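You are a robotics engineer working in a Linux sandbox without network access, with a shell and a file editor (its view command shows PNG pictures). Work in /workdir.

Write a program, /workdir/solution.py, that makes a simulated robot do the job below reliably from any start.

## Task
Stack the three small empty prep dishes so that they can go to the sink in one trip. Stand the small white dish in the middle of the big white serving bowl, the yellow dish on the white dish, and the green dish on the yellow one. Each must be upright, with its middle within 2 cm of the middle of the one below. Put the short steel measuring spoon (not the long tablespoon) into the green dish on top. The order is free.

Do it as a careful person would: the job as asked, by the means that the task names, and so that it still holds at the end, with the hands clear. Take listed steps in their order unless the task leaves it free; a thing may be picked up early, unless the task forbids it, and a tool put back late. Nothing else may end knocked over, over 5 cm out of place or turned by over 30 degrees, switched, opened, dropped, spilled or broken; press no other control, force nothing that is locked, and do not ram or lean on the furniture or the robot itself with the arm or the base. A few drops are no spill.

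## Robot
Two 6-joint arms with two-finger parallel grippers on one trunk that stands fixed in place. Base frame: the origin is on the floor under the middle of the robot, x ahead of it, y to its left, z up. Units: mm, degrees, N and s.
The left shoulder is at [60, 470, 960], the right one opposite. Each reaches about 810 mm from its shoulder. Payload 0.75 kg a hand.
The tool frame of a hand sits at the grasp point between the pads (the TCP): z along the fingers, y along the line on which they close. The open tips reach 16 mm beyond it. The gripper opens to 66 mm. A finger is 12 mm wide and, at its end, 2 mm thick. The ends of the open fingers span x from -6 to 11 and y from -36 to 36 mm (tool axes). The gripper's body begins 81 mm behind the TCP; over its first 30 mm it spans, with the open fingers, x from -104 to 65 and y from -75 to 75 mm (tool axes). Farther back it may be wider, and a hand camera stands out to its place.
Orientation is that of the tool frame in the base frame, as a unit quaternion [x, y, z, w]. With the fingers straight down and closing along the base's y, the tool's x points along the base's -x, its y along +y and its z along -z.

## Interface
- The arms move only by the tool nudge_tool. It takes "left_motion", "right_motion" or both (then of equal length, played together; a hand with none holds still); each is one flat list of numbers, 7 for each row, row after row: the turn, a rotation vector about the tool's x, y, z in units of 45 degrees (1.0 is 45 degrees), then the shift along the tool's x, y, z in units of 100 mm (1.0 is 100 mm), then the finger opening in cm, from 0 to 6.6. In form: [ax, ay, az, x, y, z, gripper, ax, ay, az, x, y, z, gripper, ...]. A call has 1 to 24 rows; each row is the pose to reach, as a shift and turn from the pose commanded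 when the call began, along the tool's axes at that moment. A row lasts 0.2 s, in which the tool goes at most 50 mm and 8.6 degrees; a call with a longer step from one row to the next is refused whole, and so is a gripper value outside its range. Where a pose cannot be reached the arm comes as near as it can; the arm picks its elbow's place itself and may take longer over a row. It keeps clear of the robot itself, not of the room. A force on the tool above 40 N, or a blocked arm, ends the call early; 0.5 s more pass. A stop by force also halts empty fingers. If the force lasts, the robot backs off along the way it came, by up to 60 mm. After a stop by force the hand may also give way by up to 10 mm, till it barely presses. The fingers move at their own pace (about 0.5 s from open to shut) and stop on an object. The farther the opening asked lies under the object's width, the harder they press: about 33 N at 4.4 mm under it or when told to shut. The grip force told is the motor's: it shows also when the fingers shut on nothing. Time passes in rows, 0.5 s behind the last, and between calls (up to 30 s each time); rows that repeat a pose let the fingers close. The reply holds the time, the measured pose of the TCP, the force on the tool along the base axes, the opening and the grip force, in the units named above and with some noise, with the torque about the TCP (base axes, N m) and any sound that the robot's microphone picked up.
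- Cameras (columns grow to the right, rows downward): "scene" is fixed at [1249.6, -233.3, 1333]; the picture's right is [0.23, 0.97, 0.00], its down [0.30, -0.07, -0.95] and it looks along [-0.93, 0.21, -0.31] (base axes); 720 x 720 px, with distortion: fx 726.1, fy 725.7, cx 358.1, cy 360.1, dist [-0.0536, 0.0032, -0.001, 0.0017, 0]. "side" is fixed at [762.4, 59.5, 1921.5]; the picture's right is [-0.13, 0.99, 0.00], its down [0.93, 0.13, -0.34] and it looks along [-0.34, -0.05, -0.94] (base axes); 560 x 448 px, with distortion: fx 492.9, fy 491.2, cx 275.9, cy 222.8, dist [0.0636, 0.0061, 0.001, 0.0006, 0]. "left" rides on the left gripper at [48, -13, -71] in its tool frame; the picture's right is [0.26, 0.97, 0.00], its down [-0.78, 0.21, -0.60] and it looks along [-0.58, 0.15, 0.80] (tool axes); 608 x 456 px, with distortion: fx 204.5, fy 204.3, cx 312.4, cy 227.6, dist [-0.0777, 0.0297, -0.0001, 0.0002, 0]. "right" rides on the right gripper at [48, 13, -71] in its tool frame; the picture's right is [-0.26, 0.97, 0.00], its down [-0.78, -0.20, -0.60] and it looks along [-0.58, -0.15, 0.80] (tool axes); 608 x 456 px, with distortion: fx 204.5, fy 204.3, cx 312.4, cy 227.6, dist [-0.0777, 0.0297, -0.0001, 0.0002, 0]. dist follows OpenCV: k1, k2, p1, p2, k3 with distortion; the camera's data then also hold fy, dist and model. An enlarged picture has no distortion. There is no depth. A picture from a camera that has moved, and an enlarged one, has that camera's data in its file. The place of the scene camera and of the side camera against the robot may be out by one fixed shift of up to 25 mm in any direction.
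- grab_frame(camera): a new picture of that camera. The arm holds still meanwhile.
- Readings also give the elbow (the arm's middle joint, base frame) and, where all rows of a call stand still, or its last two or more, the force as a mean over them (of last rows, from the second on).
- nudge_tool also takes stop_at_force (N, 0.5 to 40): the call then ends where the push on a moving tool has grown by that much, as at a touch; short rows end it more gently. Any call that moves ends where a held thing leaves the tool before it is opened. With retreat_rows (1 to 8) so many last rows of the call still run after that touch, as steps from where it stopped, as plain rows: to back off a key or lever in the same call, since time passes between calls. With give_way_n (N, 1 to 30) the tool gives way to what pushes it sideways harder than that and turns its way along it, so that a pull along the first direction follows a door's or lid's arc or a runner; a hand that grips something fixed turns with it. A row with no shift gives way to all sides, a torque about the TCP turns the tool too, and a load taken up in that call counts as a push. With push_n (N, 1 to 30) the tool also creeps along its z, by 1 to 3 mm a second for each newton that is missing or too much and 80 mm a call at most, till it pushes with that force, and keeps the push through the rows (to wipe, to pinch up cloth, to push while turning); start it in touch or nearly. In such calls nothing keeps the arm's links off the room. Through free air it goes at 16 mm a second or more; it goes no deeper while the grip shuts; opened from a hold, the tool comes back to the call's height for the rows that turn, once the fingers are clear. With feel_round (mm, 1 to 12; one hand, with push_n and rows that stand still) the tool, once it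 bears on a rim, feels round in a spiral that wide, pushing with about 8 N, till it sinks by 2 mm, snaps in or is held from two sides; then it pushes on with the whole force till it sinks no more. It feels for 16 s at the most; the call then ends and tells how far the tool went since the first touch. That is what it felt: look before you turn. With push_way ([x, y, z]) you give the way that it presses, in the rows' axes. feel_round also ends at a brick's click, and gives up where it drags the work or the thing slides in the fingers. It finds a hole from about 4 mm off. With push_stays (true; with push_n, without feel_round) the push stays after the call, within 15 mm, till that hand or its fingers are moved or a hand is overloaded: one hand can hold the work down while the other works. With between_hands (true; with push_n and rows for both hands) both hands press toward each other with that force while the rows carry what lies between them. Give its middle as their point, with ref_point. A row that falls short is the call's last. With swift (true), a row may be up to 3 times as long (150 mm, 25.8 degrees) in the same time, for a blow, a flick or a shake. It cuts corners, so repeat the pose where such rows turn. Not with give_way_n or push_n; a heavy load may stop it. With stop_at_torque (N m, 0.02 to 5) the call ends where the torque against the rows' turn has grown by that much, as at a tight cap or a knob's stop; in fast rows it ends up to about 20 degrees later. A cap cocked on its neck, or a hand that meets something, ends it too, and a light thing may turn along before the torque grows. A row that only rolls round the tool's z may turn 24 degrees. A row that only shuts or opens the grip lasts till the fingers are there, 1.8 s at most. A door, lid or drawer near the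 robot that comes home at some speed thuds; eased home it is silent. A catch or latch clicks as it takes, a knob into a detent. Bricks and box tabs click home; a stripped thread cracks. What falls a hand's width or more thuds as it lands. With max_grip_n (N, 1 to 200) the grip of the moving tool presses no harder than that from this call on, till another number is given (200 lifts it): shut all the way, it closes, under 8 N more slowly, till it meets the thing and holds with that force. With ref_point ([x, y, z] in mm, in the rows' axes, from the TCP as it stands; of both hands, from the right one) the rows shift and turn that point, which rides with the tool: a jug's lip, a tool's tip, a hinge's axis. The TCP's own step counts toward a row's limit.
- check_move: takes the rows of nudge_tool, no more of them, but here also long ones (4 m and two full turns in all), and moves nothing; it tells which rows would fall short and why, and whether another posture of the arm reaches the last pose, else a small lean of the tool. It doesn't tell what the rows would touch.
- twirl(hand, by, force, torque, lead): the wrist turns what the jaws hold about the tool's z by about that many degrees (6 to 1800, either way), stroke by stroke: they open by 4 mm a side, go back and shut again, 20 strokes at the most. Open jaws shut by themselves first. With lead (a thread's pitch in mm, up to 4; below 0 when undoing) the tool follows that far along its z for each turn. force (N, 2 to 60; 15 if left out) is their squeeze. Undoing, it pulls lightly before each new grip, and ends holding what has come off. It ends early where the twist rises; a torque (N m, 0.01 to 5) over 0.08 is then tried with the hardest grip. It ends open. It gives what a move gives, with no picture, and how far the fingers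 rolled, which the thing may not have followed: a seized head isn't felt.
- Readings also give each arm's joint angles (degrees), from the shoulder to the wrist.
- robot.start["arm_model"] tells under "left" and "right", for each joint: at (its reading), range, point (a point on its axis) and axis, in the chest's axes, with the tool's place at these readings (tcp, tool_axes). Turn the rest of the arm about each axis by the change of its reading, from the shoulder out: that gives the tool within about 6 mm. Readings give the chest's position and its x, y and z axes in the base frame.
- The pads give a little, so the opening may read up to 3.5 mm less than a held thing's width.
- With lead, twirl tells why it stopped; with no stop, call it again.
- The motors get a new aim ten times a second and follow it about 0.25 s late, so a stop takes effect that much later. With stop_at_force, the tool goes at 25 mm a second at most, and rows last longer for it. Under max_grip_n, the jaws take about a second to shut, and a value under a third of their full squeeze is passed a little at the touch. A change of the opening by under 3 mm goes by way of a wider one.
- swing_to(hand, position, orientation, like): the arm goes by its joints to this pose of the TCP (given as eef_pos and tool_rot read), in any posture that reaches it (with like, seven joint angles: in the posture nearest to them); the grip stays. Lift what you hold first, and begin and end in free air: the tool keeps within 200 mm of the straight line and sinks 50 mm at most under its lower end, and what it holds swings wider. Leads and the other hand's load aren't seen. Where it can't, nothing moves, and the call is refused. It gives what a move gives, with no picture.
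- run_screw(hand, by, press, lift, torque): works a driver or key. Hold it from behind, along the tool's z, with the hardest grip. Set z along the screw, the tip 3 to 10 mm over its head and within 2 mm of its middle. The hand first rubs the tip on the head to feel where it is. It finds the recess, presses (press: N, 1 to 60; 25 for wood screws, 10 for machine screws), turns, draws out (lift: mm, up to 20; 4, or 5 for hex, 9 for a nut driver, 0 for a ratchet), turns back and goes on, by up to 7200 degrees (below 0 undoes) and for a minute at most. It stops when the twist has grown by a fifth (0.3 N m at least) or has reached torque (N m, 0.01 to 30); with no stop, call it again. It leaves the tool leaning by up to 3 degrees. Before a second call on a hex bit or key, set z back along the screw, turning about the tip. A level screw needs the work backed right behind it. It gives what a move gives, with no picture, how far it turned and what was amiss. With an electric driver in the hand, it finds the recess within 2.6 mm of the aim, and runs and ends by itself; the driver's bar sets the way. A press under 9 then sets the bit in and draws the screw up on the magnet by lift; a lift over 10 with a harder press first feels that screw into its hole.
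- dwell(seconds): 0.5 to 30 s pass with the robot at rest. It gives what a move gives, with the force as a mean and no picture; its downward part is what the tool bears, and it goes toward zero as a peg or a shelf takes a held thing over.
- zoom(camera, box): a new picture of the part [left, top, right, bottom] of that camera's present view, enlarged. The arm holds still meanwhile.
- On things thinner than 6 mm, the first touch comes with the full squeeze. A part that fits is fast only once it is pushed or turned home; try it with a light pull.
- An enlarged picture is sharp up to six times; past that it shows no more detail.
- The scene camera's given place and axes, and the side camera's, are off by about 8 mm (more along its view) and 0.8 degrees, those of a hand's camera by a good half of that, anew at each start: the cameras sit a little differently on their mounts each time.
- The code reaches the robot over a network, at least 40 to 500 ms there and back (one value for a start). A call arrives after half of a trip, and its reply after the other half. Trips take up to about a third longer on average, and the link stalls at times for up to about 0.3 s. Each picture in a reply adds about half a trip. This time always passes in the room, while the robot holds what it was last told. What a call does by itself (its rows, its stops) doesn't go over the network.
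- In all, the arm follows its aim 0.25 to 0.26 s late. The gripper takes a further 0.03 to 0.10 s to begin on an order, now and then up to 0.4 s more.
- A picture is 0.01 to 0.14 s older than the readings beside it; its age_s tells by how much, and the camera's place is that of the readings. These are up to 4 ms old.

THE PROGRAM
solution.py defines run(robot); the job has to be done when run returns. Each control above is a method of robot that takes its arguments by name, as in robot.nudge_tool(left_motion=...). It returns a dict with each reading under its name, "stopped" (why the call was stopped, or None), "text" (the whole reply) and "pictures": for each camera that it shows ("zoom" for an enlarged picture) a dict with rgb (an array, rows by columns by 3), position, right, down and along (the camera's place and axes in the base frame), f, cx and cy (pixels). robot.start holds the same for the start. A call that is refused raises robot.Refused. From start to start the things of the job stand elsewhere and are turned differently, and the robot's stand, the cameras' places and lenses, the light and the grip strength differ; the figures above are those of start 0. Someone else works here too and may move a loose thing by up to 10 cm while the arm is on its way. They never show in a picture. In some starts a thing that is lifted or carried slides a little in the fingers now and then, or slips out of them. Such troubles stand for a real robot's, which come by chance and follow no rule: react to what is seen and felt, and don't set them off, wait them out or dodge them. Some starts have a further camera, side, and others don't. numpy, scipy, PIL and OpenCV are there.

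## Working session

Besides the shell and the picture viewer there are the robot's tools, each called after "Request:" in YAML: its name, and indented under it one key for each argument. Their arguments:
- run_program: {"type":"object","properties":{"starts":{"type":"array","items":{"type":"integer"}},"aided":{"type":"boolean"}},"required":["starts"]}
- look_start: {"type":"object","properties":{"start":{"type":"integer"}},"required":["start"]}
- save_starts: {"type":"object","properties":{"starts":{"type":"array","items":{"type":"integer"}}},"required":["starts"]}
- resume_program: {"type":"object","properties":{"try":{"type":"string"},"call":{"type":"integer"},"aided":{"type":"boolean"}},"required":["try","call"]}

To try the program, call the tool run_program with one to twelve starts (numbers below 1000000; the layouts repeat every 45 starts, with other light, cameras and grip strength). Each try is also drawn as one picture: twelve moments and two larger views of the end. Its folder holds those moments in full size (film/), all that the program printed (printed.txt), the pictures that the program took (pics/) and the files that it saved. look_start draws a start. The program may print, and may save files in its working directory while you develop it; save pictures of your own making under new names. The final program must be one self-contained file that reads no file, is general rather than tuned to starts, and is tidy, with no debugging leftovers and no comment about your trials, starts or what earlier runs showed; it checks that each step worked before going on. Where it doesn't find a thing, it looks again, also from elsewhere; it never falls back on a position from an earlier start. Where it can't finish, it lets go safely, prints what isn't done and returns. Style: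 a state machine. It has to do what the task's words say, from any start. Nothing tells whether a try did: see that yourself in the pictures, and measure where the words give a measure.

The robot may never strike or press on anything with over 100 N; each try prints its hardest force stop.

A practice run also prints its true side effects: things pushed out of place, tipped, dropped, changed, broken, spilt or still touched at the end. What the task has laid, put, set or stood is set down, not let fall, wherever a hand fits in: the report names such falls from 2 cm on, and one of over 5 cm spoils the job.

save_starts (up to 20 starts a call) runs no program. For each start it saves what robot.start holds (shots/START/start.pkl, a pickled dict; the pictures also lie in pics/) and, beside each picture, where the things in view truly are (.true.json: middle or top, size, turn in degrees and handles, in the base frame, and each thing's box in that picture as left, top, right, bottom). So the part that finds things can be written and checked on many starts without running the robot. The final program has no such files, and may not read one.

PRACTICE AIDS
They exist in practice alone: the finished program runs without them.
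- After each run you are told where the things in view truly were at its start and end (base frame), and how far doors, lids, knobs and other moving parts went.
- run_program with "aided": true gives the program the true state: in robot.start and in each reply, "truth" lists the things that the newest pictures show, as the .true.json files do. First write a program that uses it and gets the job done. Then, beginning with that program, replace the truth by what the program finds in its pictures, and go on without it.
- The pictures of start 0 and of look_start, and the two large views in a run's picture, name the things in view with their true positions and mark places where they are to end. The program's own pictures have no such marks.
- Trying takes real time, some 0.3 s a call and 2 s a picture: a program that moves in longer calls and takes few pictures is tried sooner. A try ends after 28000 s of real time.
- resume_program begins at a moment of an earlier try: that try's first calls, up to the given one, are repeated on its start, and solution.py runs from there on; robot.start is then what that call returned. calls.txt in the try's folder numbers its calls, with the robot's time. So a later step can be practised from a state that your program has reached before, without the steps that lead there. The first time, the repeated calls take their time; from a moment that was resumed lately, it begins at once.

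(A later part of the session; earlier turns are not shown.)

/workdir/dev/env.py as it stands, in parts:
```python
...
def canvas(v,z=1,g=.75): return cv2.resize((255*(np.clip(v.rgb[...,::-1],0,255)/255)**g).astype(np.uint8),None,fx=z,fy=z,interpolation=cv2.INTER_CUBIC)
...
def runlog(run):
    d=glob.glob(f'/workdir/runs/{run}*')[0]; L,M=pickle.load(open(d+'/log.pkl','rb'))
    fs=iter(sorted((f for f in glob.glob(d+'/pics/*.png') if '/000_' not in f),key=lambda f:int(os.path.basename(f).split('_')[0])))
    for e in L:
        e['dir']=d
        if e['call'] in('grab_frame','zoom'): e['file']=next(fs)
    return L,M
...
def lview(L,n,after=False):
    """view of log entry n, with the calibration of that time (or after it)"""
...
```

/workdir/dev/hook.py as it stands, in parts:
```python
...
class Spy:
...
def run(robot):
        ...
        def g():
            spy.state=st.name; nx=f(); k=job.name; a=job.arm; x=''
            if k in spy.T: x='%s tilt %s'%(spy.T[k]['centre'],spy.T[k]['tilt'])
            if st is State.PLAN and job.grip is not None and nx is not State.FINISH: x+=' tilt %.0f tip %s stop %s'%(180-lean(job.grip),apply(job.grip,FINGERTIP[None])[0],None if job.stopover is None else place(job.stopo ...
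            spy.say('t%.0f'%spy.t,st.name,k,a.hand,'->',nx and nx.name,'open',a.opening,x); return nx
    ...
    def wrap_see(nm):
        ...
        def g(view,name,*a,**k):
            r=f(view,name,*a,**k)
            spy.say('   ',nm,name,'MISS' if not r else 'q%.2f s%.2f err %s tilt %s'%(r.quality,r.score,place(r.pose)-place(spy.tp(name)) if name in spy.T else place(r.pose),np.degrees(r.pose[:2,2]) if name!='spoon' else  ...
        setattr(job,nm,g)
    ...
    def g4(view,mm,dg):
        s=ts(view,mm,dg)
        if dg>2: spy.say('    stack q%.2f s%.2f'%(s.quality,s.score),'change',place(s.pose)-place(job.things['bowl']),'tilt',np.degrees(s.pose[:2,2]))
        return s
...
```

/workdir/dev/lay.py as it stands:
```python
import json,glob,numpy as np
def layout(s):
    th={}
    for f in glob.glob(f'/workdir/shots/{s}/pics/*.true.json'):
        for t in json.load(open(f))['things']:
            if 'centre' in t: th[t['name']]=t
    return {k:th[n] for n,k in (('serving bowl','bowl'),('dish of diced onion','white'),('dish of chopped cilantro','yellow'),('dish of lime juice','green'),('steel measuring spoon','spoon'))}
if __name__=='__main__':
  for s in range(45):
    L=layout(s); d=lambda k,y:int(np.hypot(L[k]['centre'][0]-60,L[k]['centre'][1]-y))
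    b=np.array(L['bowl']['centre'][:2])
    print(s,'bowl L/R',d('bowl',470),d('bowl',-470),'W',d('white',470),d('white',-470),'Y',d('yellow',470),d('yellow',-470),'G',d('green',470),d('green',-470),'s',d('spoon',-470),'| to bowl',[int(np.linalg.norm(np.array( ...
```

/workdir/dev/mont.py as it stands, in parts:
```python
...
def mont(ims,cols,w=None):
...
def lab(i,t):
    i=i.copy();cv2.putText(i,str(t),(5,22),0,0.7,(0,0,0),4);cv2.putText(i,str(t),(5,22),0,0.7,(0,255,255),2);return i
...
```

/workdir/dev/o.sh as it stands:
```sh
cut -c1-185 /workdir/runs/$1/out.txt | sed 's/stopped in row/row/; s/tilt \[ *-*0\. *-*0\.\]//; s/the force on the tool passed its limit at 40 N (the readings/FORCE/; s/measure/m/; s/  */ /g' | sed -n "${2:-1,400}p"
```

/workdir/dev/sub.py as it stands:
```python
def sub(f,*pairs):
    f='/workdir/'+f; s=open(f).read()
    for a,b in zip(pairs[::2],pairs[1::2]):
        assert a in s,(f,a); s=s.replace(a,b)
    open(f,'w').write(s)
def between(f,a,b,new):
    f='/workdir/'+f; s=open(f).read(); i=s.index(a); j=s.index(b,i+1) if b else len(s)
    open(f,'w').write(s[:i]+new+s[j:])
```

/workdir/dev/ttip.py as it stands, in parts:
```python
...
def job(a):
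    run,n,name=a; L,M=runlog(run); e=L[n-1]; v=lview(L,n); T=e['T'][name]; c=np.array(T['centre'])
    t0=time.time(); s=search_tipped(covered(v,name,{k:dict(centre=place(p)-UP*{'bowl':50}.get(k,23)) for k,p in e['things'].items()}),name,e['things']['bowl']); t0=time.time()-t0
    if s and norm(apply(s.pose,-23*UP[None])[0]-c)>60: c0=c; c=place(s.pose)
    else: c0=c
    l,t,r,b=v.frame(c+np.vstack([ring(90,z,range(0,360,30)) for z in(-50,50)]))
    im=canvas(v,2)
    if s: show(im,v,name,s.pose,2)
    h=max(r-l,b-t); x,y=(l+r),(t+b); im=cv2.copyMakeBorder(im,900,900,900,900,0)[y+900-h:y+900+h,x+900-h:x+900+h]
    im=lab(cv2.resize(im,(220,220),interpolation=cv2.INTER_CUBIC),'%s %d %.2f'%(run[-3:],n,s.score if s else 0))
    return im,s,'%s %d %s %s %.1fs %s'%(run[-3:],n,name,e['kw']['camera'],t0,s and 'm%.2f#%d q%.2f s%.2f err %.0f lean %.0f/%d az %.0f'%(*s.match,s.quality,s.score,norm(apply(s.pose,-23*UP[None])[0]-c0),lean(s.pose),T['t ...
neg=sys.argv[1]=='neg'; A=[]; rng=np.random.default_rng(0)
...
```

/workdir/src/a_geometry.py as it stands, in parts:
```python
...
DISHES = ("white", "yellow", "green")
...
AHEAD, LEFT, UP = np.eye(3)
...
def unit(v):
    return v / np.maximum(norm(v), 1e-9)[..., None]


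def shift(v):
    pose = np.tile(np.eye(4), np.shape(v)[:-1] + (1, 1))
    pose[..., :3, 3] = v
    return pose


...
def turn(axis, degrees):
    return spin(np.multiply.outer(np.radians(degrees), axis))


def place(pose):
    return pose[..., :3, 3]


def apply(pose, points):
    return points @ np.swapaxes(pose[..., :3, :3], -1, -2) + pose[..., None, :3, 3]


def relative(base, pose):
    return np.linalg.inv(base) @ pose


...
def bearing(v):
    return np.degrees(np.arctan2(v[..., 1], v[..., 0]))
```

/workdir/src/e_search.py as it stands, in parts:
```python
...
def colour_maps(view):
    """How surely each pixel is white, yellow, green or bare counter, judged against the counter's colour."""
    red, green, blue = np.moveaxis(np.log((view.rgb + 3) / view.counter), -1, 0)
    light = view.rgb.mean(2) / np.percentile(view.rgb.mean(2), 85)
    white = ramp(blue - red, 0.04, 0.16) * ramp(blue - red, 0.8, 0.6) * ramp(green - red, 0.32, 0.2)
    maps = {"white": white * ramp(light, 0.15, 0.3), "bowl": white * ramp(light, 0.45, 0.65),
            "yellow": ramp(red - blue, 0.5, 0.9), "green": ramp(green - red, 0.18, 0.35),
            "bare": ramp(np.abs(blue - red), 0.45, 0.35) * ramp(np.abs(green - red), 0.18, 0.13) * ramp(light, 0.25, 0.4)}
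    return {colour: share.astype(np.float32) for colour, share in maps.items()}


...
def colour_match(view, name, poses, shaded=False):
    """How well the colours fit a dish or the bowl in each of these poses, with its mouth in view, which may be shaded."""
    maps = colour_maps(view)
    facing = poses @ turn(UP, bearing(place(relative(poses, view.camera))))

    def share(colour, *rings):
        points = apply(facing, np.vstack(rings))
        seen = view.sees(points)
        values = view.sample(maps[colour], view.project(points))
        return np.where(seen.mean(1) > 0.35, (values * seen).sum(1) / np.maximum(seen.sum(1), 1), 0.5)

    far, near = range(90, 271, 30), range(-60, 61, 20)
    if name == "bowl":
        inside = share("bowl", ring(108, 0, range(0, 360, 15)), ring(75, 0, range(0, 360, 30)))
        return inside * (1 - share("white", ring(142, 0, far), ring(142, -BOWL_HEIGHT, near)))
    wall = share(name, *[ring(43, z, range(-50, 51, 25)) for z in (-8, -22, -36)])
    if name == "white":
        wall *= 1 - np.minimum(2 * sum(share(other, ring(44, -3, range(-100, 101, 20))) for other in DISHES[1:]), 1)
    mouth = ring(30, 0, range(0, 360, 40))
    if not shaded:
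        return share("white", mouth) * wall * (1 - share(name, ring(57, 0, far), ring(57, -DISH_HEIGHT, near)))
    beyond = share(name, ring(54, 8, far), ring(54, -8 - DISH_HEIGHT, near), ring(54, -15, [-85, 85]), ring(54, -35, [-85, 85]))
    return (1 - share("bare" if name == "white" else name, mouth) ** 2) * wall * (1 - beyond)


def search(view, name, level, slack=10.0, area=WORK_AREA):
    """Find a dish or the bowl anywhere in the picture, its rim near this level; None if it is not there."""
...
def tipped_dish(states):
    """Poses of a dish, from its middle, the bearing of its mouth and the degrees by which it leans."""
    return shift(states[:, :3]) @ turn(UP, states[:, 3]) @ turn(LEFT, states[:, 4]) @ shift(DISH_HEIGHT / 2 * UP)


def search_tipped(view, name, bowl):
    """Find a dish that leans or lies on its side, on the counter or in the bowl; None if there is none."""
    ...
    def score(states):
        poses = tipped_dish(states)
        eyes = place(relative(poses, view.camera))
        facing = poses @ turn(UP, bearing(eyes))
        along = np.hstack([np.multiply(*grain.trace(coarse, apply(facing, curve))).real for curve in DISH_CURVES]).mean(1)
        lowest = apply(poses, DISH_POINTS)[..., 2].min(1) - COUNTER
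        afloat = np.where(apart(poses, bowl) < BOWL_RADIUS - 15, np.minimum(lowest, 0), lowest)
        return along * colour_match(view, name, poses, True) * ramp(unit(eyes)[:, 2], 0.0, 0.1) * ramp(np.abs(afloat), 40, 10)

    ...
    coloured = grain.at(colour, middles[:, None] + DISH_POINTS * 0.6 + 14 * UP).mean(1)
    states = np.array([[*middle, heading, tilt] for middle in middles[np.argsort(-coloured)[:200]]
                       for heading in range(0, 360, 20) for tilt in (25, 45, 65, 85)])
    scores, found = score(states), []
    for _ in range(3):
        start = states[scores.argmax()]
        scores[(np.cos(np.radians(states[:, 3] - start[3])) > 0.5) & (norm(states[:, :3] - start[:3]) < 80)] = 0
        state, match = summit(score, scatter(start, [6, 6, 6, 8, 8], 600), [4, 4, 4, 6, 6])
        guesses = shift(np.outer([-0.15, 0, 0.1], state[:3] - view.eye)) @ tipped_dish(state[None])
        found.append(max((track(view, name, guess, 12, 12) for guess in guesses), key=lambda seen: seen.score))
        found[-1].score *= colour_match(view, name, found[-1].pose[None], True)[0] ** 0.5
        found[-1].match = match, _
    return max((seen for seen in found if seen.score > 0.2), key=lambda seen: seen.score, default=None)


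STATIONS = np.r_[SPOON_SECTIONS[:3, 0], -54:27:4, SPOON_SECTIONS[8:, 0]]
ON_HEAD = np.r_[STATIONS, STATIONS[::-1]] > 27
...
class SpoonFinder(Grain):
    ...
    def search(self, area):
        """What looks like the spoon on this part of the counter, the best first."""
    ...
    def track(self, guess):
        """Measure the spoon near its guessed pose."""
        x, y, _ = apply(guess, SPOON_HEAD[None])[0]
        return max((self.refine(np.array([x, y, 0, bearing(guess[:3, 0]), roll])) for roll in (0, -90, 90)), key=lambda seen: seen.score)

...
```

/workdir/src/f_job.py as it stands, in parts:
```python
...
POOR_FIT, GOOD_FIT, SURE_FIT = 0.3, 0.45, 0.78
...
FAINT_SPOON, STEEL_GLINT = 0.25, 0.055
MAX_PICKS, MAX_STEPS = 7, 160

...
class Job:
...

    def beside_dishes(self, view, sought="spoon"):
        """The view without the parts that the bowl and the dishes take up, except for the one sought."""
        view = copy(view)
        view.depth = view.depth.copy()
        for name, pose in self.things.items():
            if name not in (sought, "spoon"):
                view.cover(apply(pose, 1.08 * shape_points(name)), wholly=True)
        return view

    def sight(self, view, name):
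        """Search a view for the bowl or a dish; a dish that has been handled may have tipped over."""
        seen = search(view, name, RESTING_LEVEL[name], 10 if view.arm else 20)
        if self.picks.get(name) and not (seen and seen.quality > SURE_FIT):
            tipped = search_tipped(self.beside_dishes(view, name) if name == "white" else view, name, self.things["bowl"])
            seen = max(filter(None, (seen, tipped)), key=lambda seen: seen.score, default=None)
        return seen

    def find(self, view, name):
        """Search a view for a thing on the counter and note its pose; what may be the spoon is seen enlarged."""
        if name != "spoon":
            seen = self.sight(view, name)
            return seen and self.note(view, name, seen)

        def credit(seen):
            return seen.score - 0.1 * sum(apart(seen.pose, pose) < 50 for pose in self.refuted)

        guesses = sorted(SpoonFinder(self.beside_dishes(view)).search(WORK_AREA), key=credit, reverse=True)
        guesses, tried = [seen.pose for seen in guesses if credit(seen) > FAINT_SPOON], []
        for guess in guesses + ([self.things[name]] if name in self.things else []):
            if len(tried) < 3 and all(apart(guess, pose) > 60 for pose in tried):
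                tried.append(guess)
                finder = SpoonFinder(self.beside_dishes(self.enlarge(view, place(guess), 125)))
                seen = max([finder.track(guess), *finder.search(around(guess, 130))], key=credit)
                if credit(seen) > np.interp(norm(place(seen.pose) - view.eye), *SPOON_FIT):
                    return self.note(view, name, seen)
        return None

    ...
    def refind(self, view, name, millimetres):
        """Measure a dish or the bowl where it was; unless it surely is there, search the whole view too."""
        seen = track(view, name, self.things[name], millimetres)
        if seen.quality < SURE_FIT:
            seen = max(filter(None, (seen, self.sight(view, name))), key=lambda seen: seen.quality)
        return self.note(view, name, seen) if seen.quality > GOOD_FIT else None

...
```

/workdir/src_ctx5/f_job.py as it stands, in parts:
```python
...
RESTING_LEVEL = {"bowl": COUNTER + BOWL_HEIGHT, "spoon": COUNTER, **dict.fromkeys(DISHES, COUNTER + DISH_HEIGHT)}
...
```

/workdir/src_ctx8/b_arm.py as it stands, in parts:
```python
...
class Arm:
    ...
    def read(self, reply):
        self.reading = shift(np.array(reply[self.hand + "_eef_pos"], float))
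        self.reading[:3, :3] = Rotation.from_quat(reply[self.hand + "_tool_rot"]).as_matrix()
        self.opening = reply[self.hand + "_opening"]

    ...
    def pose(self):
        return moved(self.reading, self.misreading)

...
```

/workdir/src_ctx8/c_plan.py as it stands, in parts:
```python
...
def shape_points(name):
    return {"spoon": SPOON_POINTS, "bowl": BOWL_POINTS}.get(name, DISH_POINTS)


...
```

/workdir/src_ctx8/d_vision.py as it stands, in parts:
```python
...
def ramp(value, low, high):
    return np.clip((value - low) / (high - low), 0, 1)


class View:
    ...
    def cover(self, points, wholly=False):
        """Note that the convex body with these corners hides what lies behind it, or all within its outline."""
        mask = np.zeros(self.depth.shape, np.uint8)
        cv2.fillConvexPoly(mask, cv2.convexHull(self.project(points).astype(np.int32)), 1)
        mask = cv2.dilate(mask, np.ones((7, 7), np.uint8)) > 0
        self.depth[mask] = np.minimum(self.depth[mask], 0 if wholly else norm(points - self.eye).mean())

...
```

```bash
cd /workdir; export OMP_NUM_THREADS=1; cat > /tmp/p.py <<'E'
exec(open('/workdir/dev/sub.py').read())
F='src/e_search.py'
sub(F,'''    return (1 - share("bare" if name == "white" else name, mouth) ** 2) * wall * (1 - beyond)''',
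'''    return ramp(unit(eyes)[:, 2], 0.02, 0.14) * (1 - (name != "white") * share(name, mouth) ** 2) * wall * (1 - beyond)''',
'''    maps = colour_maps(view)
    facing = poses @ turn(UP, bearing(place(relative(poses, view.camera))))
''','''    maps, eyes = colour_maps(view), place(relative(poses, view.camera))
    facing = poses @ turn(UP, bearing(eyes))
''',
'''        eyes = place(relative(poses, view.camera))
        facing = poses @ turn(UP, bearing(eyes))
        along''','''        facing = poses @ turn(UP, bearing(place(relative(poses, view.camera))))
        along''',
" * ramp(unit(eyes)[:, 2], 0.0, 0.1) * ramp(np.abs"," * ramp(np.abs",
"True)[0] ** 0.5","True)[0]")
E
python /tmp/p.py
time python dev/ttip.py 024_start193 024_start194 024_start195 024_start196 024_start197 024_start198 024_start200 018_start168 020_start183 020_start187 | cut -d' ' -f1-4,6-; python dev/ttip.py neg 020_start181 020_start182 020_start184 020_start185 020_start186 020_start188 020_start190 018_start135 | cut -d' ' -f1-4,6- | awk '{split($8,a,"e"); if ($9>40 || NF<3) print}'
```

```text
193 29 white left None
193 31 white left m0.49#0 q0.88 s0.79 err 6 lean 87/87 az 94
193 39 white left m0.52#0 q0.93 s0.84 err 6 lean 86/87 az 94
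193 41 white left m0.22#2 q0.44 s0.27 err 27 lean 86/87 az -171
193 45 white scene None
193 48 white left m0.50#0 q0.93 s0.85 err 8 lean 86/87 az 94
193 56 white left None
194 28 white left None
194 30 white left m0.50#0 q0.92 s0.82 err 6 lean 66/68 az 77
194 32 white left m0.60#0 q0.89 s0.81 err 8 lean 67/68 az 76
194 39 white left m0.49#0 q0.92 s0.83 err 10 lean 67/68 az 77
194 41 white left m0.56#1 q0.92 s0.83 err 5 lean 67/68 az 77
194 43 white left m0.38#0 q0.89 s0.40 err 7 lean 67/68 az 77
194 50 white left m0.33#0 q0.93 s0.73 err 7 lean 67/68 az 77
195 39 white left m0.53#0 q0.90 s0.81 err 4 lean 86/86 az 114
195 41 white left m0.57#0 q0.89 s0.81 err 3 lean 86/86 az 114
195 45 white scene m0.16#1 q0.68 s0.23 err 19 lean 95/86 az -68
195 48 white left m0.52#0 q0.92 s0.84 err 4 lean 85/86 az 114
195 75 white left None
196 37 white left None
196 40 white left m0.52#0 q0.89 s0.80 err 11 lean 87/87 az 85
196 49 white left m0.24#0 q0.41 s0.34 err 25 lean 70/87 az 177
196 65 white left m0.30#0 q0.89 s0.74 err 11 lean 87/87 az 85
196 67 white left m0.26#2 q0.37 s0.29 err 51 lean 16/87 az -15
196 69 white left m0.23#2 q0.47 s0.39 err 15 lean 27/87 az -40
196 79 white left m0.25#1 q0.94 s0.60 err 6 lean 75/87 az 91
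196 263 yellow left None
196 265 yellow left m0.28#2 q0.54 s0.26 err 3 lean 31/31 az 61
196 267 yellow left None
196 284 yellow right m0.34#0 q0.57 s0.26 err 27 lean 27/31 az 64
196 285 yellow scene m0.26#1 q0.57 s0.30 err 50 lean 31/31 az 67
196 288 yellow left m0.46#0 q0.57 s0.26 err 34 lean 28/31 az 72
196 292 yellow right m0.38#0 q0.67 s0.40 err 6 lean 29/31 az 64
196 202 green left m0.46#0 q0.63 s0.44 err 6 lean 42/41 az 73
196 229 green left m0.36#0 q0.52 s0.41 err 8 lean 54/54 az 78
196 231 green left m0.45#0 q0.58 s0.48 err 2 lean 53/54 az 76
196 233 green left m0.50#0 q0.84 s0.74 err 3 lean 55/54 az 74
196 263 green left m0.41#1 q0.89 s0.78 err 7 lean 77/77 az -162
196 265 green left m0.49#0 q0.77 s0.69 err 6 lean 76/77 az -162
196 267 green left None
197 127 green right m0.49#0 q0.72 s0.63 err 9 lean 96/87 az 125
197 129 green right m0.51#0 q0.74 s0.67 err 5 lean 87/87 az -53
197 139 green right None
198 161 green right None
198 163 green right m0.43#0 q0.74 s0.65 err 0 lean 86/87 az -71
198 165 green right m0.55#0 q0.81 s0.73 err 9 lean 86/87 az -72
200 32 white left m0.51#1 q0.91 s0.41 err 15 lean 88/87 az 115
200 39 white left m0.43#0 q0.95 s0.84 err 18 lean 88/87 az 114
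200 41 white left m0.49#0 q0.85 s0.76 err 8 lean 87/87 az 114
200 43 white left m0.43#0 q0.90 s0.64 err 7 lean 87/87 az 114
200 51 white left m0.50#0 q0.94 s0.84 err 8 lean 87/87 az 114
200 88 white left m0.42#0 q0.88 s0.76 err 9 lean 88/87 az 114
200 108 white left None
168 92 green right None
168 94 green right m0.55#0 q0.88 s0.79 err 8 lean 78/77 az -126
168 96 green right m0.54#0 q0.83 s0.76 err 10 lean 75/77 az -127
168 97 green scene m0.23#0 q0.69 s0.60 err 28 lean 106/77 az 56
168 100 green left m0.31#0 q0.38 s0.32 err 56 lean 80/77 az 53
168 104 green right m0.21#2 q0.52 s0.25 err 52 lean 78/77 az 142
168 108 green left m0.29#0 q0.34 s0.31 err 52 lean 89/77 az 66
183 93 green right m0.36#0 q0.81 s0.66 err 7 lean 60/61 az -77
183 97 green right m0.23#0 q0.92 s0.34 err 10 lean 41/61 az -53
183 99 green right m0.52#0 q0.81 s0.73 err 5 lean 60/61 az -80
183 100 green scene m0.39#0 q0.78 s0.71 err 45 lean 60/61 az -74
183 103 green left None
183 107 green right m0.65#0 q0.79 s0.72 err 5 lean 60/61 az -79
183 111 green left None
187 165 green right m0.46#1 q0.60 s0.53 err 6 lean 28/29 az -52
187 167 green right m0.49#2 q0.58 s0.46 err 8 lean 28/29 az -50
187 170 green right m0.49#0 q0.81 s0.71 err 17 lean 29/29 az -48
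187 182 green scene m0.44#1 q0.71 s0.34 err 19 lean 31/29 az -44
187 189 green right m0.33#2 q0.50 s0.42 err 8 lean 27/29 az -53
187 193 green left None
187 206 green right m0.39#2 q0.50 s0.44 err 10 lean 28/29 az -56
74
181 36 white left m0.14#2 q0.40 s0.21 err 191 lean 56/0 az 154
181 38 white left m0.15#1 q0.44 s0.24 err 813 lean 94/0 az 139
182 74 white right m0.26#2 q0.62 s0.50 err 198 lean 55/0 az -137
185 44 white right m0.13#1 q0.52 s0.24 err 902 lean 74/0 az -108
185 109 green right m0.34#1 q0.78 s0.58 err 92 lean 16/0 az 11
188 45 white left m0.08#0 q0.54 s0.21 err 533 lean 62/0 az 47
96
real	2m16.800s
user	4m5.903s
sys	0m0.640s
```

```bash
cd /workdir; export OMP_NUM_THREADS=1; cat > /tmp/p.py <<'E'
exec(open('/workdir/dev/sub.py').read())
F='src/e_search.py'
between(F,"        guesses = shift(np.outer([-0.15","STATIONS =",'''        if match > 0.28:
            guesses = shift(np.outer([-0.15, 0, 0.1], state[:3] - view.eye)) @ tipped_dish(state[None])
            found.append(max((track(view, name, guess, 12, 12) for guess in guesses), key=lambda seen: seen.score))
            found[-1].score *= colour_match(view, name, found[-1].pose[None], True)[0]
    return max((seen for seen in found if seen.score > 0.42), key=lambda seen: seen.score, default=None)


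''')
sub('dev/ttip.py',"'m%.2f#%d q%.2f s%.2f err","'q%.2f s%.2f err","%(*s.match,s.quality,","%(s.quality,")
F='src/f_job.py'
between(F,"    def beside_dishes(","    def find(",'''    def without(self, view, names=("bowl",) + DISHES):
        """The view without the parts that these things take up."""
        view = copy(view)
        view.depth = view.depth.copy()
        for name in self.things.keys() & set(names):
            view.cover(apply(self.things[name], 1.08 * shape_points(name)), wholly=True)
        return view

    def sight(self, view, name):
        """Search a view for the bowl or a dish; a dish that has been handled may have tipped over."""
        view = self.without(view, LOOKALIKES.get(name, ()))
        seen = search(view, name, RESTING_LEVEL[name], 10 if view.arm else 20)
        if self.picks.get(name) and not (seen and seen.quality > SURE_FIT):
            tipped = search_tipped(self.without(view, ["bowl"] * (name == "white")), name, self.things["bowl"])
            seen = max(filter(None, (seen, tipped)), key=lambda seen: seen.score, default=None)
        return seen

''')
sub(F,"self.beside_dishes(","self.without(",
"        seen = track(view, name, self.things[name], millimetres)\n        if seen.quality < SURE_FIT","        seen = track(self.without(view, LOOKALIKES.get(name, ())), name, self.things[name], millimetres)\n        if seen.quality < SURE_FIT",
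"MAX_PICKS, MAX_STEPS","LOOKALIKES = {\"white\": (\"yellow\", \"green\")}  # they are white inside\nMAX_PICKS, MAX_STEPS")
E
python /tmp/p.py; sh dev/build.sh dev; grep -n "without(" src/f_job.py
```

```text
102:    def without(self, view, names=("bowl",) + DISHES):
112:        view = self.without(view, LOOKALIKES.get(name, ()))
115:            tipped = search_tipped(self.without(view, ["bowl"] * (name == "white")), name, self.things["bowl"])
128:        guesses = sorted(SpoonFinder(self.without(view)).search(WORK_AREA), key=credit, reverse=True)
133:                finder = SpoonFinder(self.without(self.enlarge(view, place(guess), 125)))
149:        seen = track(self.without(view, LOOKALIKES.get(name, ())), name, self.things[name], millimetres)
366:            self.clutter.add(self.without(view))
385:            self.clutter.add(self.without(view))
425:            self.clutter.add(self.without(view))
```

Request:
run_program:
  starts: [201,202,203,204,205,206,207,208,209,210,211,212]
  aided: true

```text
start 201: the program ran to its end; ended at 327 s after 147 calls; force stops 0; side effects: none; picture: runs/025_start201/film.png
truly, at the start (base frame, mm): dish of diced onion middle [370.0, 358.0, 933.0], turned 126.0 degrees; serving bowl top [402.0, 71.0, 918.0], turned 0.0 degrees; dish of chopped cilantro middle [540.0, 269.0, 933.0], turned -154.0 degrees; dish of lime juice middle [505.0, -124.0, 933.0], turned 76.0 degrees; steel measuring spoon middle [398.0, -288.0, 919.0], turned -8.0 degrees; serving bowl middle [402.0, 71.0, 960.0], turned 0.0 degrees
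truly, at the end (base frame, mm): dish of diced onion middle [407.0, 70.0, 941.0], turned 108.0 degrees; serving bowl top [402.0, 71.0, 918.0], turned 0.0 degrees; dish of chopped cilantro middle [403.0, 74.0, 987.0], turned -109.0 degrees; dish of lime juice middle [398.0, 81.0, 1033.0], turned 75.0 degrees; steel measuring spoon middle [427.0, 100.0, 1047.0], turned -164.0 degrees; potato masher middle [560.0, 472.0, 940.0], turned -90.0 degrees
The dishes are stacked and the spoon is in the green one.

start 202: the program ran to its end; ended at 375 s after 154 calls; force stops 0; side effects: none; picture: runs/025_start202/film.png
truly, at the start (base frame, mm): dish of diced onion middle [418.0, 254.0, 933.0], turned -102.0 degrees; serving bowl top [591.0, 13.0, 918.0], turned -90.0 degrees; dish of chopped cilantro middle [605.0, 209.0, 933.0], turned 98.0 degrees; dish of lime juice middle [486.0, -208.0, 933.0], turned 139.0 degrees; steel measuring spoon middle [347.0, -302.0, 919.0], turned 78.0 degrees; serving bowl middle [591.0, 13.0, 960.0], turned -90.0 degrees
truly, at the end (base frame, mm): dish of diced onion middle [543.0, 11.0, 941.0], turned -100.0 degrees; serving bowl top [549.0, 13.0, 918.0], turned -82.0 degrees; dish of chopped cilantro middle [538.0, 16.0, 987.0], turned 98.0 degrees; dish of lime juice middle [533.0, 20.0, 1033.0], turned 111.0 degrees; steel measuring spoon middle [563.0, 29.0, 1047.0], turned -158.0 degrees
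The dishes are stacked and the spoon is in the green one.

start 203: the program ran to its end; ended at 284 s after 135 calls; force stops 0; side effects: none; picture: runs/025_start203/film.png
truly, at the start (base frame, mm): dish of diced onion middle [439.0, 432.0, 933.0], turned -165.0 degrees; serving bowl top [507.0, 120.0, 918.0], turned 180.0 degrees; dish of chopped cilantro middle [698.0, 311.0, 933.0], turned -1.0 degrees; dish of lime juice middle [489.0, -100.0, 933.0], turned 2.0 degrees; steel measuring spoon middle [499.0, -247.0, 919.0], turned -60.0 degrees; serving bowl middle [507.0, 120.0, 960.0], turned 180.0 degrees
truly, at the end (base frame, mm): dish of diced onion middle [506.0, 120.0, 941.0], turned 154.0 degrees; serving bowl top [507.0, 120.0, 918.0], turned 180.0 degrees; dish of chopped cilantro middle [500.0, 125.0, 987.0], turned -6.0 degrees; dish of lime juice middle [496.0, 130.0, 1033.0], turned 14.0 degrees; steel measuring spoon middle [529.0, 113.0, 1047.0], turned 127.0 degrees
The dishes are stacked and the spoon is in the green one.

start 204: the program ran to its end; ended at 227 s after 126 calls; force stops 0; side effects: none; picture: runs/025_start204/film.png
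truly, at the start (base frame, mm): dish of diced onion middle [327.0, 241.0, 933.0], turned -5.0 degrees; serving bowl top [384.0, 36.0, 918.0], turned 173.0 degrees; dish of chopped cilantro middle [555.0, 251.0, 933.0], turned 97.0 degrees; dish of lime juice middle [614.0, -109.0, 933.0], turned -167.0 degrees; steel measuring spoon middle [362.0, -232.0, 919.0], turned -100.0 degrees; serving bowl middle [384.0, 36.0, 960.0], turned 173.0 degrees
truly, at the end (base frame, mm): dish of diced onion middle [385.0, 39.0, 941.0], turned -21.0 degrees; serving bowl top [384.0, 36.0, 918.0], turned 173.0 degrees; dish of chopped cilantro middle [382.0, 46.0, 987.0], turned 69.0 degrees; dish of lime juice middle [377.0, 53.0, 1033.0], turned -154.0 degrees; steel measuring spoon middle [402.0, 65.0, 1046.0], turned -155.0 degrees; potato masher middle [560.0, 476.0, 940.0], turned -90.0 degrees
The dishes are stacked and the spoon is in the green one.

start 205: the program ran to its end; ended at 270 s after 128 calls; force stops 0; side effects: none; picture: runs/025_start205/film.png
truly, at the start (base frame, mm): dish of diced onion middle [395.0, 293.0, 933.0], turned 147.0 degrees; serving bowl top [410.0, -37.0, 918.0], turned -90.0 degrees; dish of chopped cilantro middle [612.0, 152.0, 933.0], turned -153.0 degrees; dish of lime juice middle [541.0, -275.0, 933.0], turned 97.0 degrees; steel measuring spoon middle [347.0, -357.0, 919.0], turned -48.0 degrees; serving bowl middle [410.0, -37.0, 960.0], turned -90.0 degrees
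truly, at the end (base frame, mm): dish of diced onion middle [414.0, -38.0, 941.0], turned 135.0 degrees; serving bowl top [410.0, -37.0, 918.0], turned -90.0 degrees; dish of chopped cilantro middle [413.0, -33.0, 987.0], turned -171.0 degrees; dish of lime juice middle [410.0, -27.0, 1033.0], turned 129.0 degrees; steel measuring spoon middle [434.0, -22.0, 1046.0], turned -170.0 degrees; potato masher middle [560.0, 383.0, 940.0], turned -90.0 degrees
truly, parts that move: fourth worktop cupboard drawer slides from 0 (shut) to 340 (open) mm: 0 at the start, 0 to 0 on the way, 0 at the end
The dishes are stacked and the spoon is in the green one.

start 206: the program ran to its end; ended at 333 s after 180 calls; force stops 0; side effects: none; picture: runs/025_start206/film.png
truly, at the start (base frame, mm): dish of diced onion middle [445.0, 280.0, 933.0], turned -9.0 degrees; serving bowl top [562.0, 27.0, 918.0], turned -19.0 degrees; dish of chopped cilantro middle [606.0, 258.0, 933.0], turned 86.0 degrees; dish of lime juice middle [617.0, -293.0, 933.0], turned -5.0 degrees; steel measuring spoon middle [554.0, -192.0, 919.0], turned -167.0 degrees; serving bowl middle [562.0, 27.0, 960.0], turned -19.0 degrees
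truly, at the end (base frame, mm): dish of diced onion middle [521.0, 27.0, 941.0], turned -22.0 degrees; serving bowl top [518.0, 26.0, 918.0], turned -16.0 degrees; dish of chopped cilantro middle [517.0, 31.0, 987.0], turned 73.0 degrees; dish of lime juice middle [511.0, 34.0, 1033.0], turned 26.0 degrees; steel measuring spoon middle [524.0, 63.0, 1047.0], turned -121.0 degrees
truly, parts that move: third worktop cupboard drawer slides from 0 (shut) to 340 (open) mm: 0 at the start, 0 to 0 on the way, 0 at the end
The dishes are stacked and the spoon is in the green one.

start 207: the program ran to its end; ended at 258 s after 134 calls; force stops 0; side effects: none; picture: runs/025_start207/film.png
truly, at the start (base frame, mm): dish of diced onion middle [410.0, 371.0, 933.0], turned 159.0 degrees; serving bowl top [432.0, -40.0, 918.0], turned -2.0 degrees; dish of chopped cilantro middle [470.0, 145.0, 933.0], turned -90.0 degrees; dish of lime juice middle [510.0, -307.0, 933.0], turned 88.0 degrees; steel measuring spoon middle [360.0, -298.0, 919.0], turned -148.0 degrees; serving bowl middle [432.0, -40.0, 960.0], turned -2.0 degrees
truly, at the end (base frame, mm): dish of diced onion middle [432.0, -44.0, 941.0], turned 109.0 degrees; serving bowl top [432.0, -40.0, 918.0], turned -2.0 degrees; dish of chopped cilantro middle [427.0, -39.0, 987.0], turned -110.0 degrees; dish of lime juice middle [421.0, -33.0, 1033.0], turned 116.0 degrees; steel measuring spoon middle [444.0, -9.0, 1047.0], turned -135.0 degrees
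truly, parts that move: second worktop cupboard drawer slides from 0 (shut) to 340 (open) mm: 0 at the start, 0 to 0 on the way, 0 at the end; third worktop cupboard drawer slides from 0 (shut) to 340 (open) mm: 0 at the start, 0 to 0 on the way, 0 at the end; fourth worktop cupboard drawer slides from 0 (shut) to 340 (open) mm: 0 at the start, 0 to 0 on the way, 0 at the end
The dishes are stacked and the spoon is in the green one.

start 208: the program ran to its end; ended at 353 s after 169 calls; force stops 0; side effects: none; picture: runs/025_start208/film.png
truly, at the start (base frame, mm): dish of diced onion middle [447.0, 315.0, 933.0], turned 69.0 degrees; serving bowl top [511.0, 0.0, 918.0], turned -90.0 degrees; dish of chopped cilantro middle [610.0, 224.0, 933.0], turned -2.0 degrees; dish of lime juice middle [689.0, -220.0, 933.0], turned -41.0 degrees; steel measuring spoon middle [452.0, -303.0, 919.0], turned 53.0 degrees; serving bowl middle [511.0, 0.0, 960.0], turned -90.0 degrees
truly, at the end (base frame, mm): dish of diced onion middle [509.0, -3.0, 941.0], turned 64.0 degrees; serving bowl top [511.0, 0.0, 918.0], turned -90.0 degrees; dish of chopped cilantro middle [504.0, 3.0, 987.0], turned -172.0 degrees; dish of lime juice middle [497.0, 7.0, 1033.0], turned -36.0 degrees; steel measuring spoon middle [504.0, 39.0, 1047.0], turned -111.0 degrees
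truly, parts that move: second worktop cupboard drawer slides from 0 (shut) to 340 (open) mm: 0 at the start, 0 to 0 on the way, 0 at the end; third worktop cupboard drawer slides from 0 (shut) to 340 (open) mm: 0 at the start, 0 to 0 on the way, 0 at the end
CARRY: stopped in row 17 (left hand): the held thing left the tool; the commanded pose is now the measured one
CARRY: stopped in row 9 (right hand): the held thing left the tool; the commanded pose is now the measured one
The dishes are stacked and the spoon is in the green one.

start 209: the program ran to its end; ended at 259 s after 126 calls; force stops 0; side effects: none; picture: runs/025_start209/film.png
truly, at the start (base frame, mm): dish of diced onion middle [376.0, 298.0, 933.0], turned -107.0 degrees; serving bowl top [507.0, 18.0, 918.0], turned 85.0 degrees; dish of chopped cilantro middle [630.0, 224.0, 933.0], turned 20.0 degrees; dish of lime juice middle [611.0, -258.0, 933.0], turned -171.0 degrees; steel measuring spoon middle [442.0, -324.0, 919.0], turned 64.0 degrees; serving bowl middle [507.0, 18.0, 960.0], turned 85.0 degrees
truly, at the end (base frame, mm): dish of diced onion middle [505.0, 14.0, 941.0], turned -92.0 degrees; serving bowl top [507.0, 18.0, 918.0], turned 85.0 degrees; dish of chopped cilantro middle [498.0, 22.0, 987.0], turned -5.0 degrees; dish of lime juice middle [493.0, 27.0, 1033.0], turned -123.0 degrees; steel measuring spoon middle [524.0, 35.0, 1047.0], turned -157.0 degrees
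truly, parts that move: third worktop cupboard drawer slides from 0 (shut) to 340 (open) mm: 0 at the start, 0 to 0 on the way, 0 at the end; second worktop cupboard drawer slides from 0 (shut) to 340 (open) mm: 0 at the start, 0 to 0 on the way, 0 at the end; fourth worktop cupboard drawer slides from 0 (shut) to 340 (open) mm: 0 at the start, 0 to 0 on the way, 0 at the end
The dishes are stacked and the spoon is in the green one.

start 210: the program ran to its end; ended at 275 s after 136 calls; force stops 0; side effects: none; picture: runs/025_start210/film.png
truly, at the start (base frame, mm): dish of diced onion middle [326.0, 269.0, 933.0], turned -26.0 degrees; serving bowl top [500.0, 17.0, 918.0], turned 94.0 degrees; dish of chopped cilantro middle [623.0, 225.0, 933.0], turned -124.0 degrees; dish of lime juice middle [550.0, -273.0, 933.0], turned 77.0 degrees; steel measuring spoon middle [351.0, -263.0, 919.0], turned 0.0 degrees; serving bowl middle [500.0, 17.0, 960.0], turned 94.0 degrees
truly, at the end (base frame, mm): dish of diced onion middle [501.0, 15.0, 941.0], turned -46.0 degrees; serving bowl top [500.0, 17.0, 918.0], turned 94.0 degrees; dish of chopped cilantro middle [496.0, 19.0, 987.0], turned -138.0 degrees; dish of lime juice middle [492.0, 24.0, 1033.0], turned 79.0 degrees; steel measuring spoon middle [526.0, 40.0, 1047.0], turned -149.0 degrees; potato masher middle [560.0, 459.0, 940.0], turned -90.0 degrees
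The dishes are stacked and the spoon is in the green one.

start 211: the program ran to its end; ended at 272 s after 131 calls; force stops 0; side effects: none; picture: runs/025_start211/film.png
truly, at the start (base frame, mm): dish of diced onion middle [470.0, 278.0, 933.0], turned 60.0 degrees; serving bowl top [520.0, 0.0, 918.0], turned -90.0 degrees; dish of chopped cilantro middle [741.0, 193.0, 933.0], turned 16.0 degrees; dish of lime juice middle [533.0, -195.0, 933.0], turned 100.0 degrees; steel measuring spoon middle [381.0, -216.0, 919.0], turned 67.0 degrees; serving bowl middle [520.0, 0.0, 960.0], turned -90.0 degrees
truly, at the end (base frame, mm): dish of diced onion middle [522.0, -3.0, 941.0], turned 36.0 degrees; serving bowl top [520.0, 0.0, 918.0], turned -90.0 degrees; dish of chopped cilantro middle [519.0, 2.0, 987.0], turned -21.0 degrees; dish of lime juice middle [520.0, 12.0, 1033.0], turned 86.0 degrees; steel measuring spoon middle [553.0, 25.0, 1047.0], turned 174.0 degrees
The dishes are stacked and the spoon is in the green one.

start 212: the program ran to its end; ended at 370 s after 161 calls; force stops 0; side effects: none; picture: runs/025_start212/film.png
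truly, at the start (base frame, mm): dish of diced onion middle [353.0, 175.0, 933.0], turned 174.0 degrees; serving bowl top [462.0, -188.0, 918.0], turned 22.0 degrees; dish of chopped cilantro middle [533.0, 67.0, 933.0], turned 70.0 degrees; dish of lime juice middle [493.0, -486.0, 933.0], turned 89.0 degrees; steel measuring spoon middle [353.0, -488.0, 919.0], turned -174.0 degrees; serving bowl middle [462.0, -188.0, 960.0], turned 22.0 degrees; potato masher middle [560.0, 267.0, 940.0], turned -90.0 degrees; garlic bulb middle [600.0, 680.0, 936.0], turned -90.0 degrees
truly, at the end (base frame, mm): dish of diced onion middle [464.0, -185.0, 941.0], turned 164.0 degrees; serving bowl top [462.0, -188.0, 918.0], turned 22.0 degrees; dish of chopped cilantro middle [460.0, -178.0, 987.0], turned 54.0 degrees; dish of lime juice middle [455.0, -172.0, 1033.0], turned 134.0 degrees; steel measuring spoon middle [481.0, -155.0, 1047.0], turned -148.0 degrees; serving bowl middle [462.0, -188.0, 960.0], turned 22.0 degrees
CARRY: stopped in row 9 (right hand): the held thing left the tool; the commanded pose is now the measured one
The dishes are stacked and the spoon is in the green one.
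```

```bash
cd /workdir; export OMP_NUM_THREADS=1; grep -h "stack q" runs/025*/out.txt | awk '{print $3,$4}' | sort | awk '{printf "%s/%s ",$1,$2}'; echo; grep -c "LOOK_ASIDE" runs/025*/out.txt | tr '\n' ' '; echo; grep "support .* False" runs/025*/out.txt; python - <<'E'
import re,glob,numpy as np
for run in('020','025'):
    R=[]
    for f in glob.glob(f'/workdir/runs/{run}*/out.txt'):
        for l in open(f):
            m=re.search(r'support (bowl|white|yellow) True .* rel \[(.*)\]',l)
            if m: R.append(np.array(m.group(2).split(),float))
    R=np.array(R); print(run,len(R),np.percentile(np.hypot(*R.T[:2]),[50,90,100]).round(1),np.percentile(abs(R[:,2]),[50,90,100]).round(1))
E
sh dev/o.sh 025_start206 | grep -v "held\| m \|support" | cut -c1-150 | sed -n 8,70p
```

```text
q0.60/s0.54 q0.63/s0.53 q0.63/s0.54 q0.68/s0.45 q0.68/s0.57 q0.68/s0.57 q0.69/s0.58 q0.72/s0.58 q0.75/s0.62 q0.76/s0.65 q0.76/s0.67 q0.79/s0.68 q0.80/s0.68 q0.80/s0.68 q0.80/s0.70 q0.81/s0.62 q0.81/s0.67 q0.81/s0.67 q0.82/s0.59 q0.83/s0.67 q0.83/s0.71 q0.84/s0.54 q0.84/s0.58 q0.85/s0.59 q0.85/s0.69 q0.87/s0.58 q0.87/s0.73 q0.89/s0.63 q0.90/s0.59 q0.90/s0.68 q0.91/s0.67 q0.92/s0.54 q0.92/s0.57 q0.92/s0.69 q0.93/s0.61 q0.94/s0.50 q0.94/s0.57 q0.94/s0.65 q0.95/s0.61 q0.95/s0.62 q0.95/s0.67 q0.96/s0.51 q0.96/s0.52 q0.96/s0.55 q0.96/s0.66 q0.97/s0.56 q0.97/s0.59 q0.97/s0.59 
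runs/025_start201/out.txt:0 runs/025_start202/out.txt:0 runs/025_start203/out.txt:0 runs/025_start204/out.txt:0 runs/025_start205/out.txt:0 runs/025_start206/out.txt:0 runs/025_start207/out.txt:0 runs/025_start208/out.txt:0 runs/025_start209/out.txt:0 runs/025_start210/out.txt:0 runs/025_start211/out.txt:0 runs/025_start212/out.txt:0 
020 72 [1.8 4.2 7.6] [ 1.1  4.2 10. ]
025 72 [1.5 3.9 5.9] [0.6 2.8 6.6]
6 find yellow q0.82 s0.73 err [ 2.2 11.9 -1.7] [-0.5 -2.7 0.6]
6 find green MISS 
6 t19 SURVEY None left -> INSPECT open 66.0 
8 refind bowl q0.89 s0.76 err [ 5.7 1.9 -0.9] [ 1.6 -2.9 0.4]
8 t27 INSPECT white left -> LOCATE open 66.0 [445.0, 280.0, 933.0] tilt 0
10 refind white q0.93 s0.85 err [-1.1 4.6 1.2] [-0.1 -2.9 0.4]
10 t30 LOCATE white left -> PLAN open 66.0 [445.0, 280.0, 933.0] tilt 0
10 t30 PLAN white left -> PULL_BOWL open 66.0 [445.0, 280.0, 933.0] tilt 0 tilt 15 tip [119. 0. -18.] stop None
31 t68 PULL_BOWL white left -> INSPECT open 29.8 [445.0, 280.0, 933.0] tilt 0
33 refind bowl q0.87 s0.74 err [ 5.7 2.3 -1.8] [ 0.7 -3. 0.8]
33 t73 INSPECT white left -> LOCATE open 65.8 [445.0, 280.0, 933.0] tilt 0
35 refind white q0.94 s0.85 err [-2.1 4.2 0.9] [-0.2 -3.1 0.8]
35 t77 LOCATE white left -> PLAN open 65.8 [445.0, 280.0, 933.0] tilt 0
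35 t77 PLAN white left -> APPROACH open 65.8 [445.0, 280.0, 933.0] tilt 0 tilt 28 tip [ 4.8 42. -18. ] stop None
42 t87 APPROACH white left -> GRASP open 29.8 [445.0, 280.0, 933.0] tilt 0
48 t96 GRASP white left -> LOCATE open 30.0 [443.0, 282.0, 933.0] tilt 0
50 refind white q0.94 s0.85 err [-0.6 6. 1. ] [-0.7 -2.6 0.4]
50 t99 LOCATE white left -> PLAN open 66.0 [443.0, 282.0, 933.0] tilt 0
50 t99 PLAN white left -> APPROACH open 66.0 [443.0, 282.0, 933.0] tilt 0 tilt 28 tip [ 4.8 42. -18. ] stop None
57 t110 APPROACH white left -> GRASP open 30.0 [443.0, 282.0, 933.0] tilt 0
63 t118 GRASP white left -> LOCATE open 30.0 [440.0, 286.0, 933.0] tilt 0
65 refind white q0.94 s0.85 err [-0.7 6.1 1.2] [-0.3 -2.5 0.3]
65 t122 LOCATE white left -> PLAN open 66.0 [440.0, 286.0, 933.0] tilt 0
65 t122 PLAN white left -> APPROACH open 66.0 [440.0, 286.0, 933.0] tilt 0 tilt 28 tip [ 4.8 42. -18. ] stop None
72 t132 APPROACH white left -> GRASP open 30.0 [440.0, 286.0, 933.0] tilt 0
75 t136 GRASP white left -> CARRY open 4.3 [439.0, 289.0, 953.0] tilt 1
78 stack q0.92 s0.57 change [-2.7 -0.2 2.6] tilt [-1.9 -0.9]
78 t143 CARRY white left -> SET_DOWN open 4.3 [472.0, 72.0, 1048.0] tilt 2
89 t165 SET_DOWN white left -> INSPECT open 30.4 [521.0, 27.0, 941.0] tilt 0
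91 refind bowl q0.87 s0.74 err [ 8. 3.3 -0.5] [ 1.9 -2.8 0.2]
91 t170 INSPECT yellow left -> LOCATE open 66.0 [606.0, 258.0, 933.0] tilt 0
93 refind yellow q0.84 s0.76 err [-3.3 2.2 0.8] [ 1.2 -2.9 0.5]
93 t174 LOCATE yellow left -> PLAN open 66.0 [606.0, 258.0, 933.0] tilt 0
93 t174 PLAN yellow left -> APPROACH open 66.0 [606.0, 258.0, 933.0] tilt 0 tilt 34 tip [ 6.1 42. -18. ] stop None
100 t183 APPROACH yellow left -> GRASP open 30.0 [606.0, 258.0, 933.0] tilt 0
103 t187 GRASP yellow left -> CARRY open 6.1 [605.0, 258.0, 948.0] tilt 1
106 stack q0.83 s0.67 change [-3. -2.3 0.4] tilt [-0.9 0.2]
106 t193 CARRY yellow left -> SET_DOWN open 6.1 [489.0, 66.0, 1054.0] tilt 2
116 t210 SET_DOWN yellow left -> INSPECT open 29.5 [517.0, 31.0, 987.0] tilt 0
118 refind bowl q0.87 s0.75 err [ 7.5 2.7 -0.5] [ 1.4 -2.9 0.3]
118 t213 INSPECT green left -> LOCATE open 65.5 [617.0, -293.0, 933.0] tilt 0
121 refind green q0.82 s0.73 err [-6.3 3.9 1.7] [-4.4 -2.5 -0.2]
121 t224 LOCATE green right -> PLAN open 66.0 [617.0, -293.0, 933.0] tilt 0
121 t224 PLAN green right -> APPROACH open 66.0 [617.0, -293.0, 933.0] tilt 0 tilt 46 tip [ 7.8 42. -15. ] stop None
128 t234 APPROACH green right -> GRASP open 30.0 [617.0, -293.0, 933.0] tilt 0
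131 t237 GRASP green right -> CARRY open 6.6 [612.0, -291.0, 951.0] tilt 2
134 stack q0.80 s0.68 change [-13.7 -11.7 -3. ] tilt [ 3.4 -0.5]
134 t245 CARRY green right -> SET_DOWN open 6.1 [479.0, 0.0, 1105.0] tilt 6
144 t264 SET_DOWN green right -> INSPECT open 30.1 [511.0, 34.0, 1033.0] tilt 0
146 refind bowl q0.92 s0.79 err [-1.2 -4.8 0.6] [-8.5 -5.2 -3.6]
146 t268 INSPECT spoon right -> LOCATE open 66.0 [554.0, -192.0, 919.0] tilt 0
149 find spoon q0.61 s0.61 err [ 2.1 -2.9 0. ] tilt (-169, 0, -167.0, 0) [-8.5 -5.2 -3.6]
149 t271 LOCATE spoon right -> PLAN open 66.0 [554.0, -192.0, 919.0] tilt 0
149 t271 PLAN spoon right -> APPROACH open 66.0 [554.0, -192.0, 919.0] tilt 0 tilt 20 tip [-28.4 -0. 1.7] stop None
160 t290 APPROACH spoon right -> GRASP open 29.8 [554.0, -192.0, 919.0] tilt 0
163 t293 GRASP spoon right -> CARRY open 9.2 [551.0, -195.0, 934.0] tilt 1
166 stack q0.84 s0.58 change [ 3.5 -4. 2.9] tilt [ 1.8 -0.1]
166 t302 CARRY spoon right -> SET_DOWN open 9.2 [493.0, 29.0, 1130.0] tilt 53
176 t322 SET_DOWN spoon right -> INSPECT open 22.1 [524.0, 63.0, 1047.0] tilt 23
178 refind bowl q0.92 s0.79 err [ 1.6 -3.9 -0.2] [-11.4 -4.9 -4.5]
179 glint 0.145
179 t327 INSPECT None right -> FINISH open 65.8 
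180 t333 FINISH None right -> None open 65.8 
```

```bash
cd /workdir; export OMP_NUM_THREADS=1; python - <<'E'
exec(open('/workdir/dev/env.py').read())
L,M=runlog('025_start206'); ims=[]
for e in L[40:49]+L[56:64]+L[71:76]:
    r=e['r']; print(e['n'],e['state'],e['call'],r.get('left_eef_pos'),r.get('left_opening'),r.get('left_finger_force'),r.get('left_contact_force'),e['T']['white']['centre'],e['T']['white']['tilt'],(r.get('stopped') or '')[:40])
    if e['call']=='grab_frame': ims.append(lab(canvas(lview(L,e['n'])),str(e['n'])))
cv2.imwrite('/tmp/g.png',mont(ims,3))
E
grep -c "GRASP .* -> LOCATE" runs/0{18,20,25}*/out.txt | grep -v ":0"
```

```text
41 APPROACH nudge_tool [454.3, 322.8, 954.4] 29.8 0.1 [1.2, -1.1, 5.8] [445.0, 280.0, 933.0] 0 
42 APPROACH grab_frame None None None None [445.0, 280.0, 933.0] 0 
43 GRASP nudge_tool [454.6, 323.0, 953.8] 4.6 21.0 [1.5, -0.5, 7.0] [444.0, 283.0, 933.0] 0 
44 GRASP nudge_tool [454.7, 322.2, 978.1] 0.0 16.5 [-0.7, -1.1, -8.8] [443.0, 282.0, 933.0] 0 
45 GRASP grab_frame None None None None [443.0, 282.0, 933.0] 0 
46 GRASP nudge_tool [455.7, 323.1, 979.3] 30.0 0.1 [3.8, -0.4, -6.2] [443.0, 282.0, 933.0] 0 
47 GRASP nudge_tool [455.4, 323.5, 1008.8] 30.0 0.0 [0.5, 1.1, -9.0] [443.0, 282.0, 933.0] 0 
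48 GRASP nudge_tool [455.9, 323.3, 1049.9] 30.0 0.1 [1.3, -0.3, -8.7] [443.0, 282.0, 933.0] 0 
49 LOCATE nudge_tool [403.7, 301.5, 1125.0] 66.0 0.0 [-8.9, 4.9, -10.2] [443.0, 282.0, 933.0] 0 
57 APPROACH grab_frame None None None None [443.0, 282.0, 933.0] 0 
58 GRASP nudge_tool [454.9, 322.7, 950.2] 4.6 21.2 [-2.9, 1.0, 4.0] [441.0, 285.0, 933.0] 0 
59 GRASP nudge_tool [454.3, 323.5, 973.6] 0.0 16.6 [0.5, -2.4, -8.6] [440.0, 286.0, 933.0] 0 
60 GRASP grab_frame None None None None [440.0, 286.0, 933.0] 0 
61 GRASP nudge_tool [454.7, 322.5, 975.0] 30.0 0.0 [-1.2, -1.7, -8.2] [440.0, 286.0, 933.0] 0 
62 GRASP nudge_tool [455.4, 322.8, 1005.3] 30.0 0.0 [0.9, -0.8, -8.4] [440.0, 286.0, 933.0] 0 
63 GRASP nudge_tool [455.5, 323.0, 1049.2] 30.0 0.0 [0.5, -0.8, -8.9] [440.0, 286.0, 933.0] 0 
64 LOCATE nudge_tool [402.5, 303.6, 1125.4] 66.0 0.0 [-11.3, 7.3, -9.7] [440.0, 286.0, 933.0] 0 
72 APPROACH grab_frame None None None None [440.0, 286.0, 933.0] 0 
73 GRASP nudge_tool [452.8, 327.0, 952.0] 4.5 20.5 [1.8, -1.1, 7.5] [440.0, 289.0, 933.0] 0 
74 GRASP nudge_tool [453.2, 327.5, 972.9] 4.3 21.1 [0.5, -1.4, -11.2] [439.0, 289.0, 953.0] 1 
75 GRASP grab_frame None None None None [439.0, 289.0, 953.0] 1 
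76 CARRY nudge_tool [454.3, 330.8, 1076.3] 4.3 20.5 [0.3, -1.2, -10.5] [439.0, 291.0, 1056.0] 1 
runs/018_start139/out.txt:1
runs/020_start181/out.txt:1
runs/025_start206/out.txt:2
```

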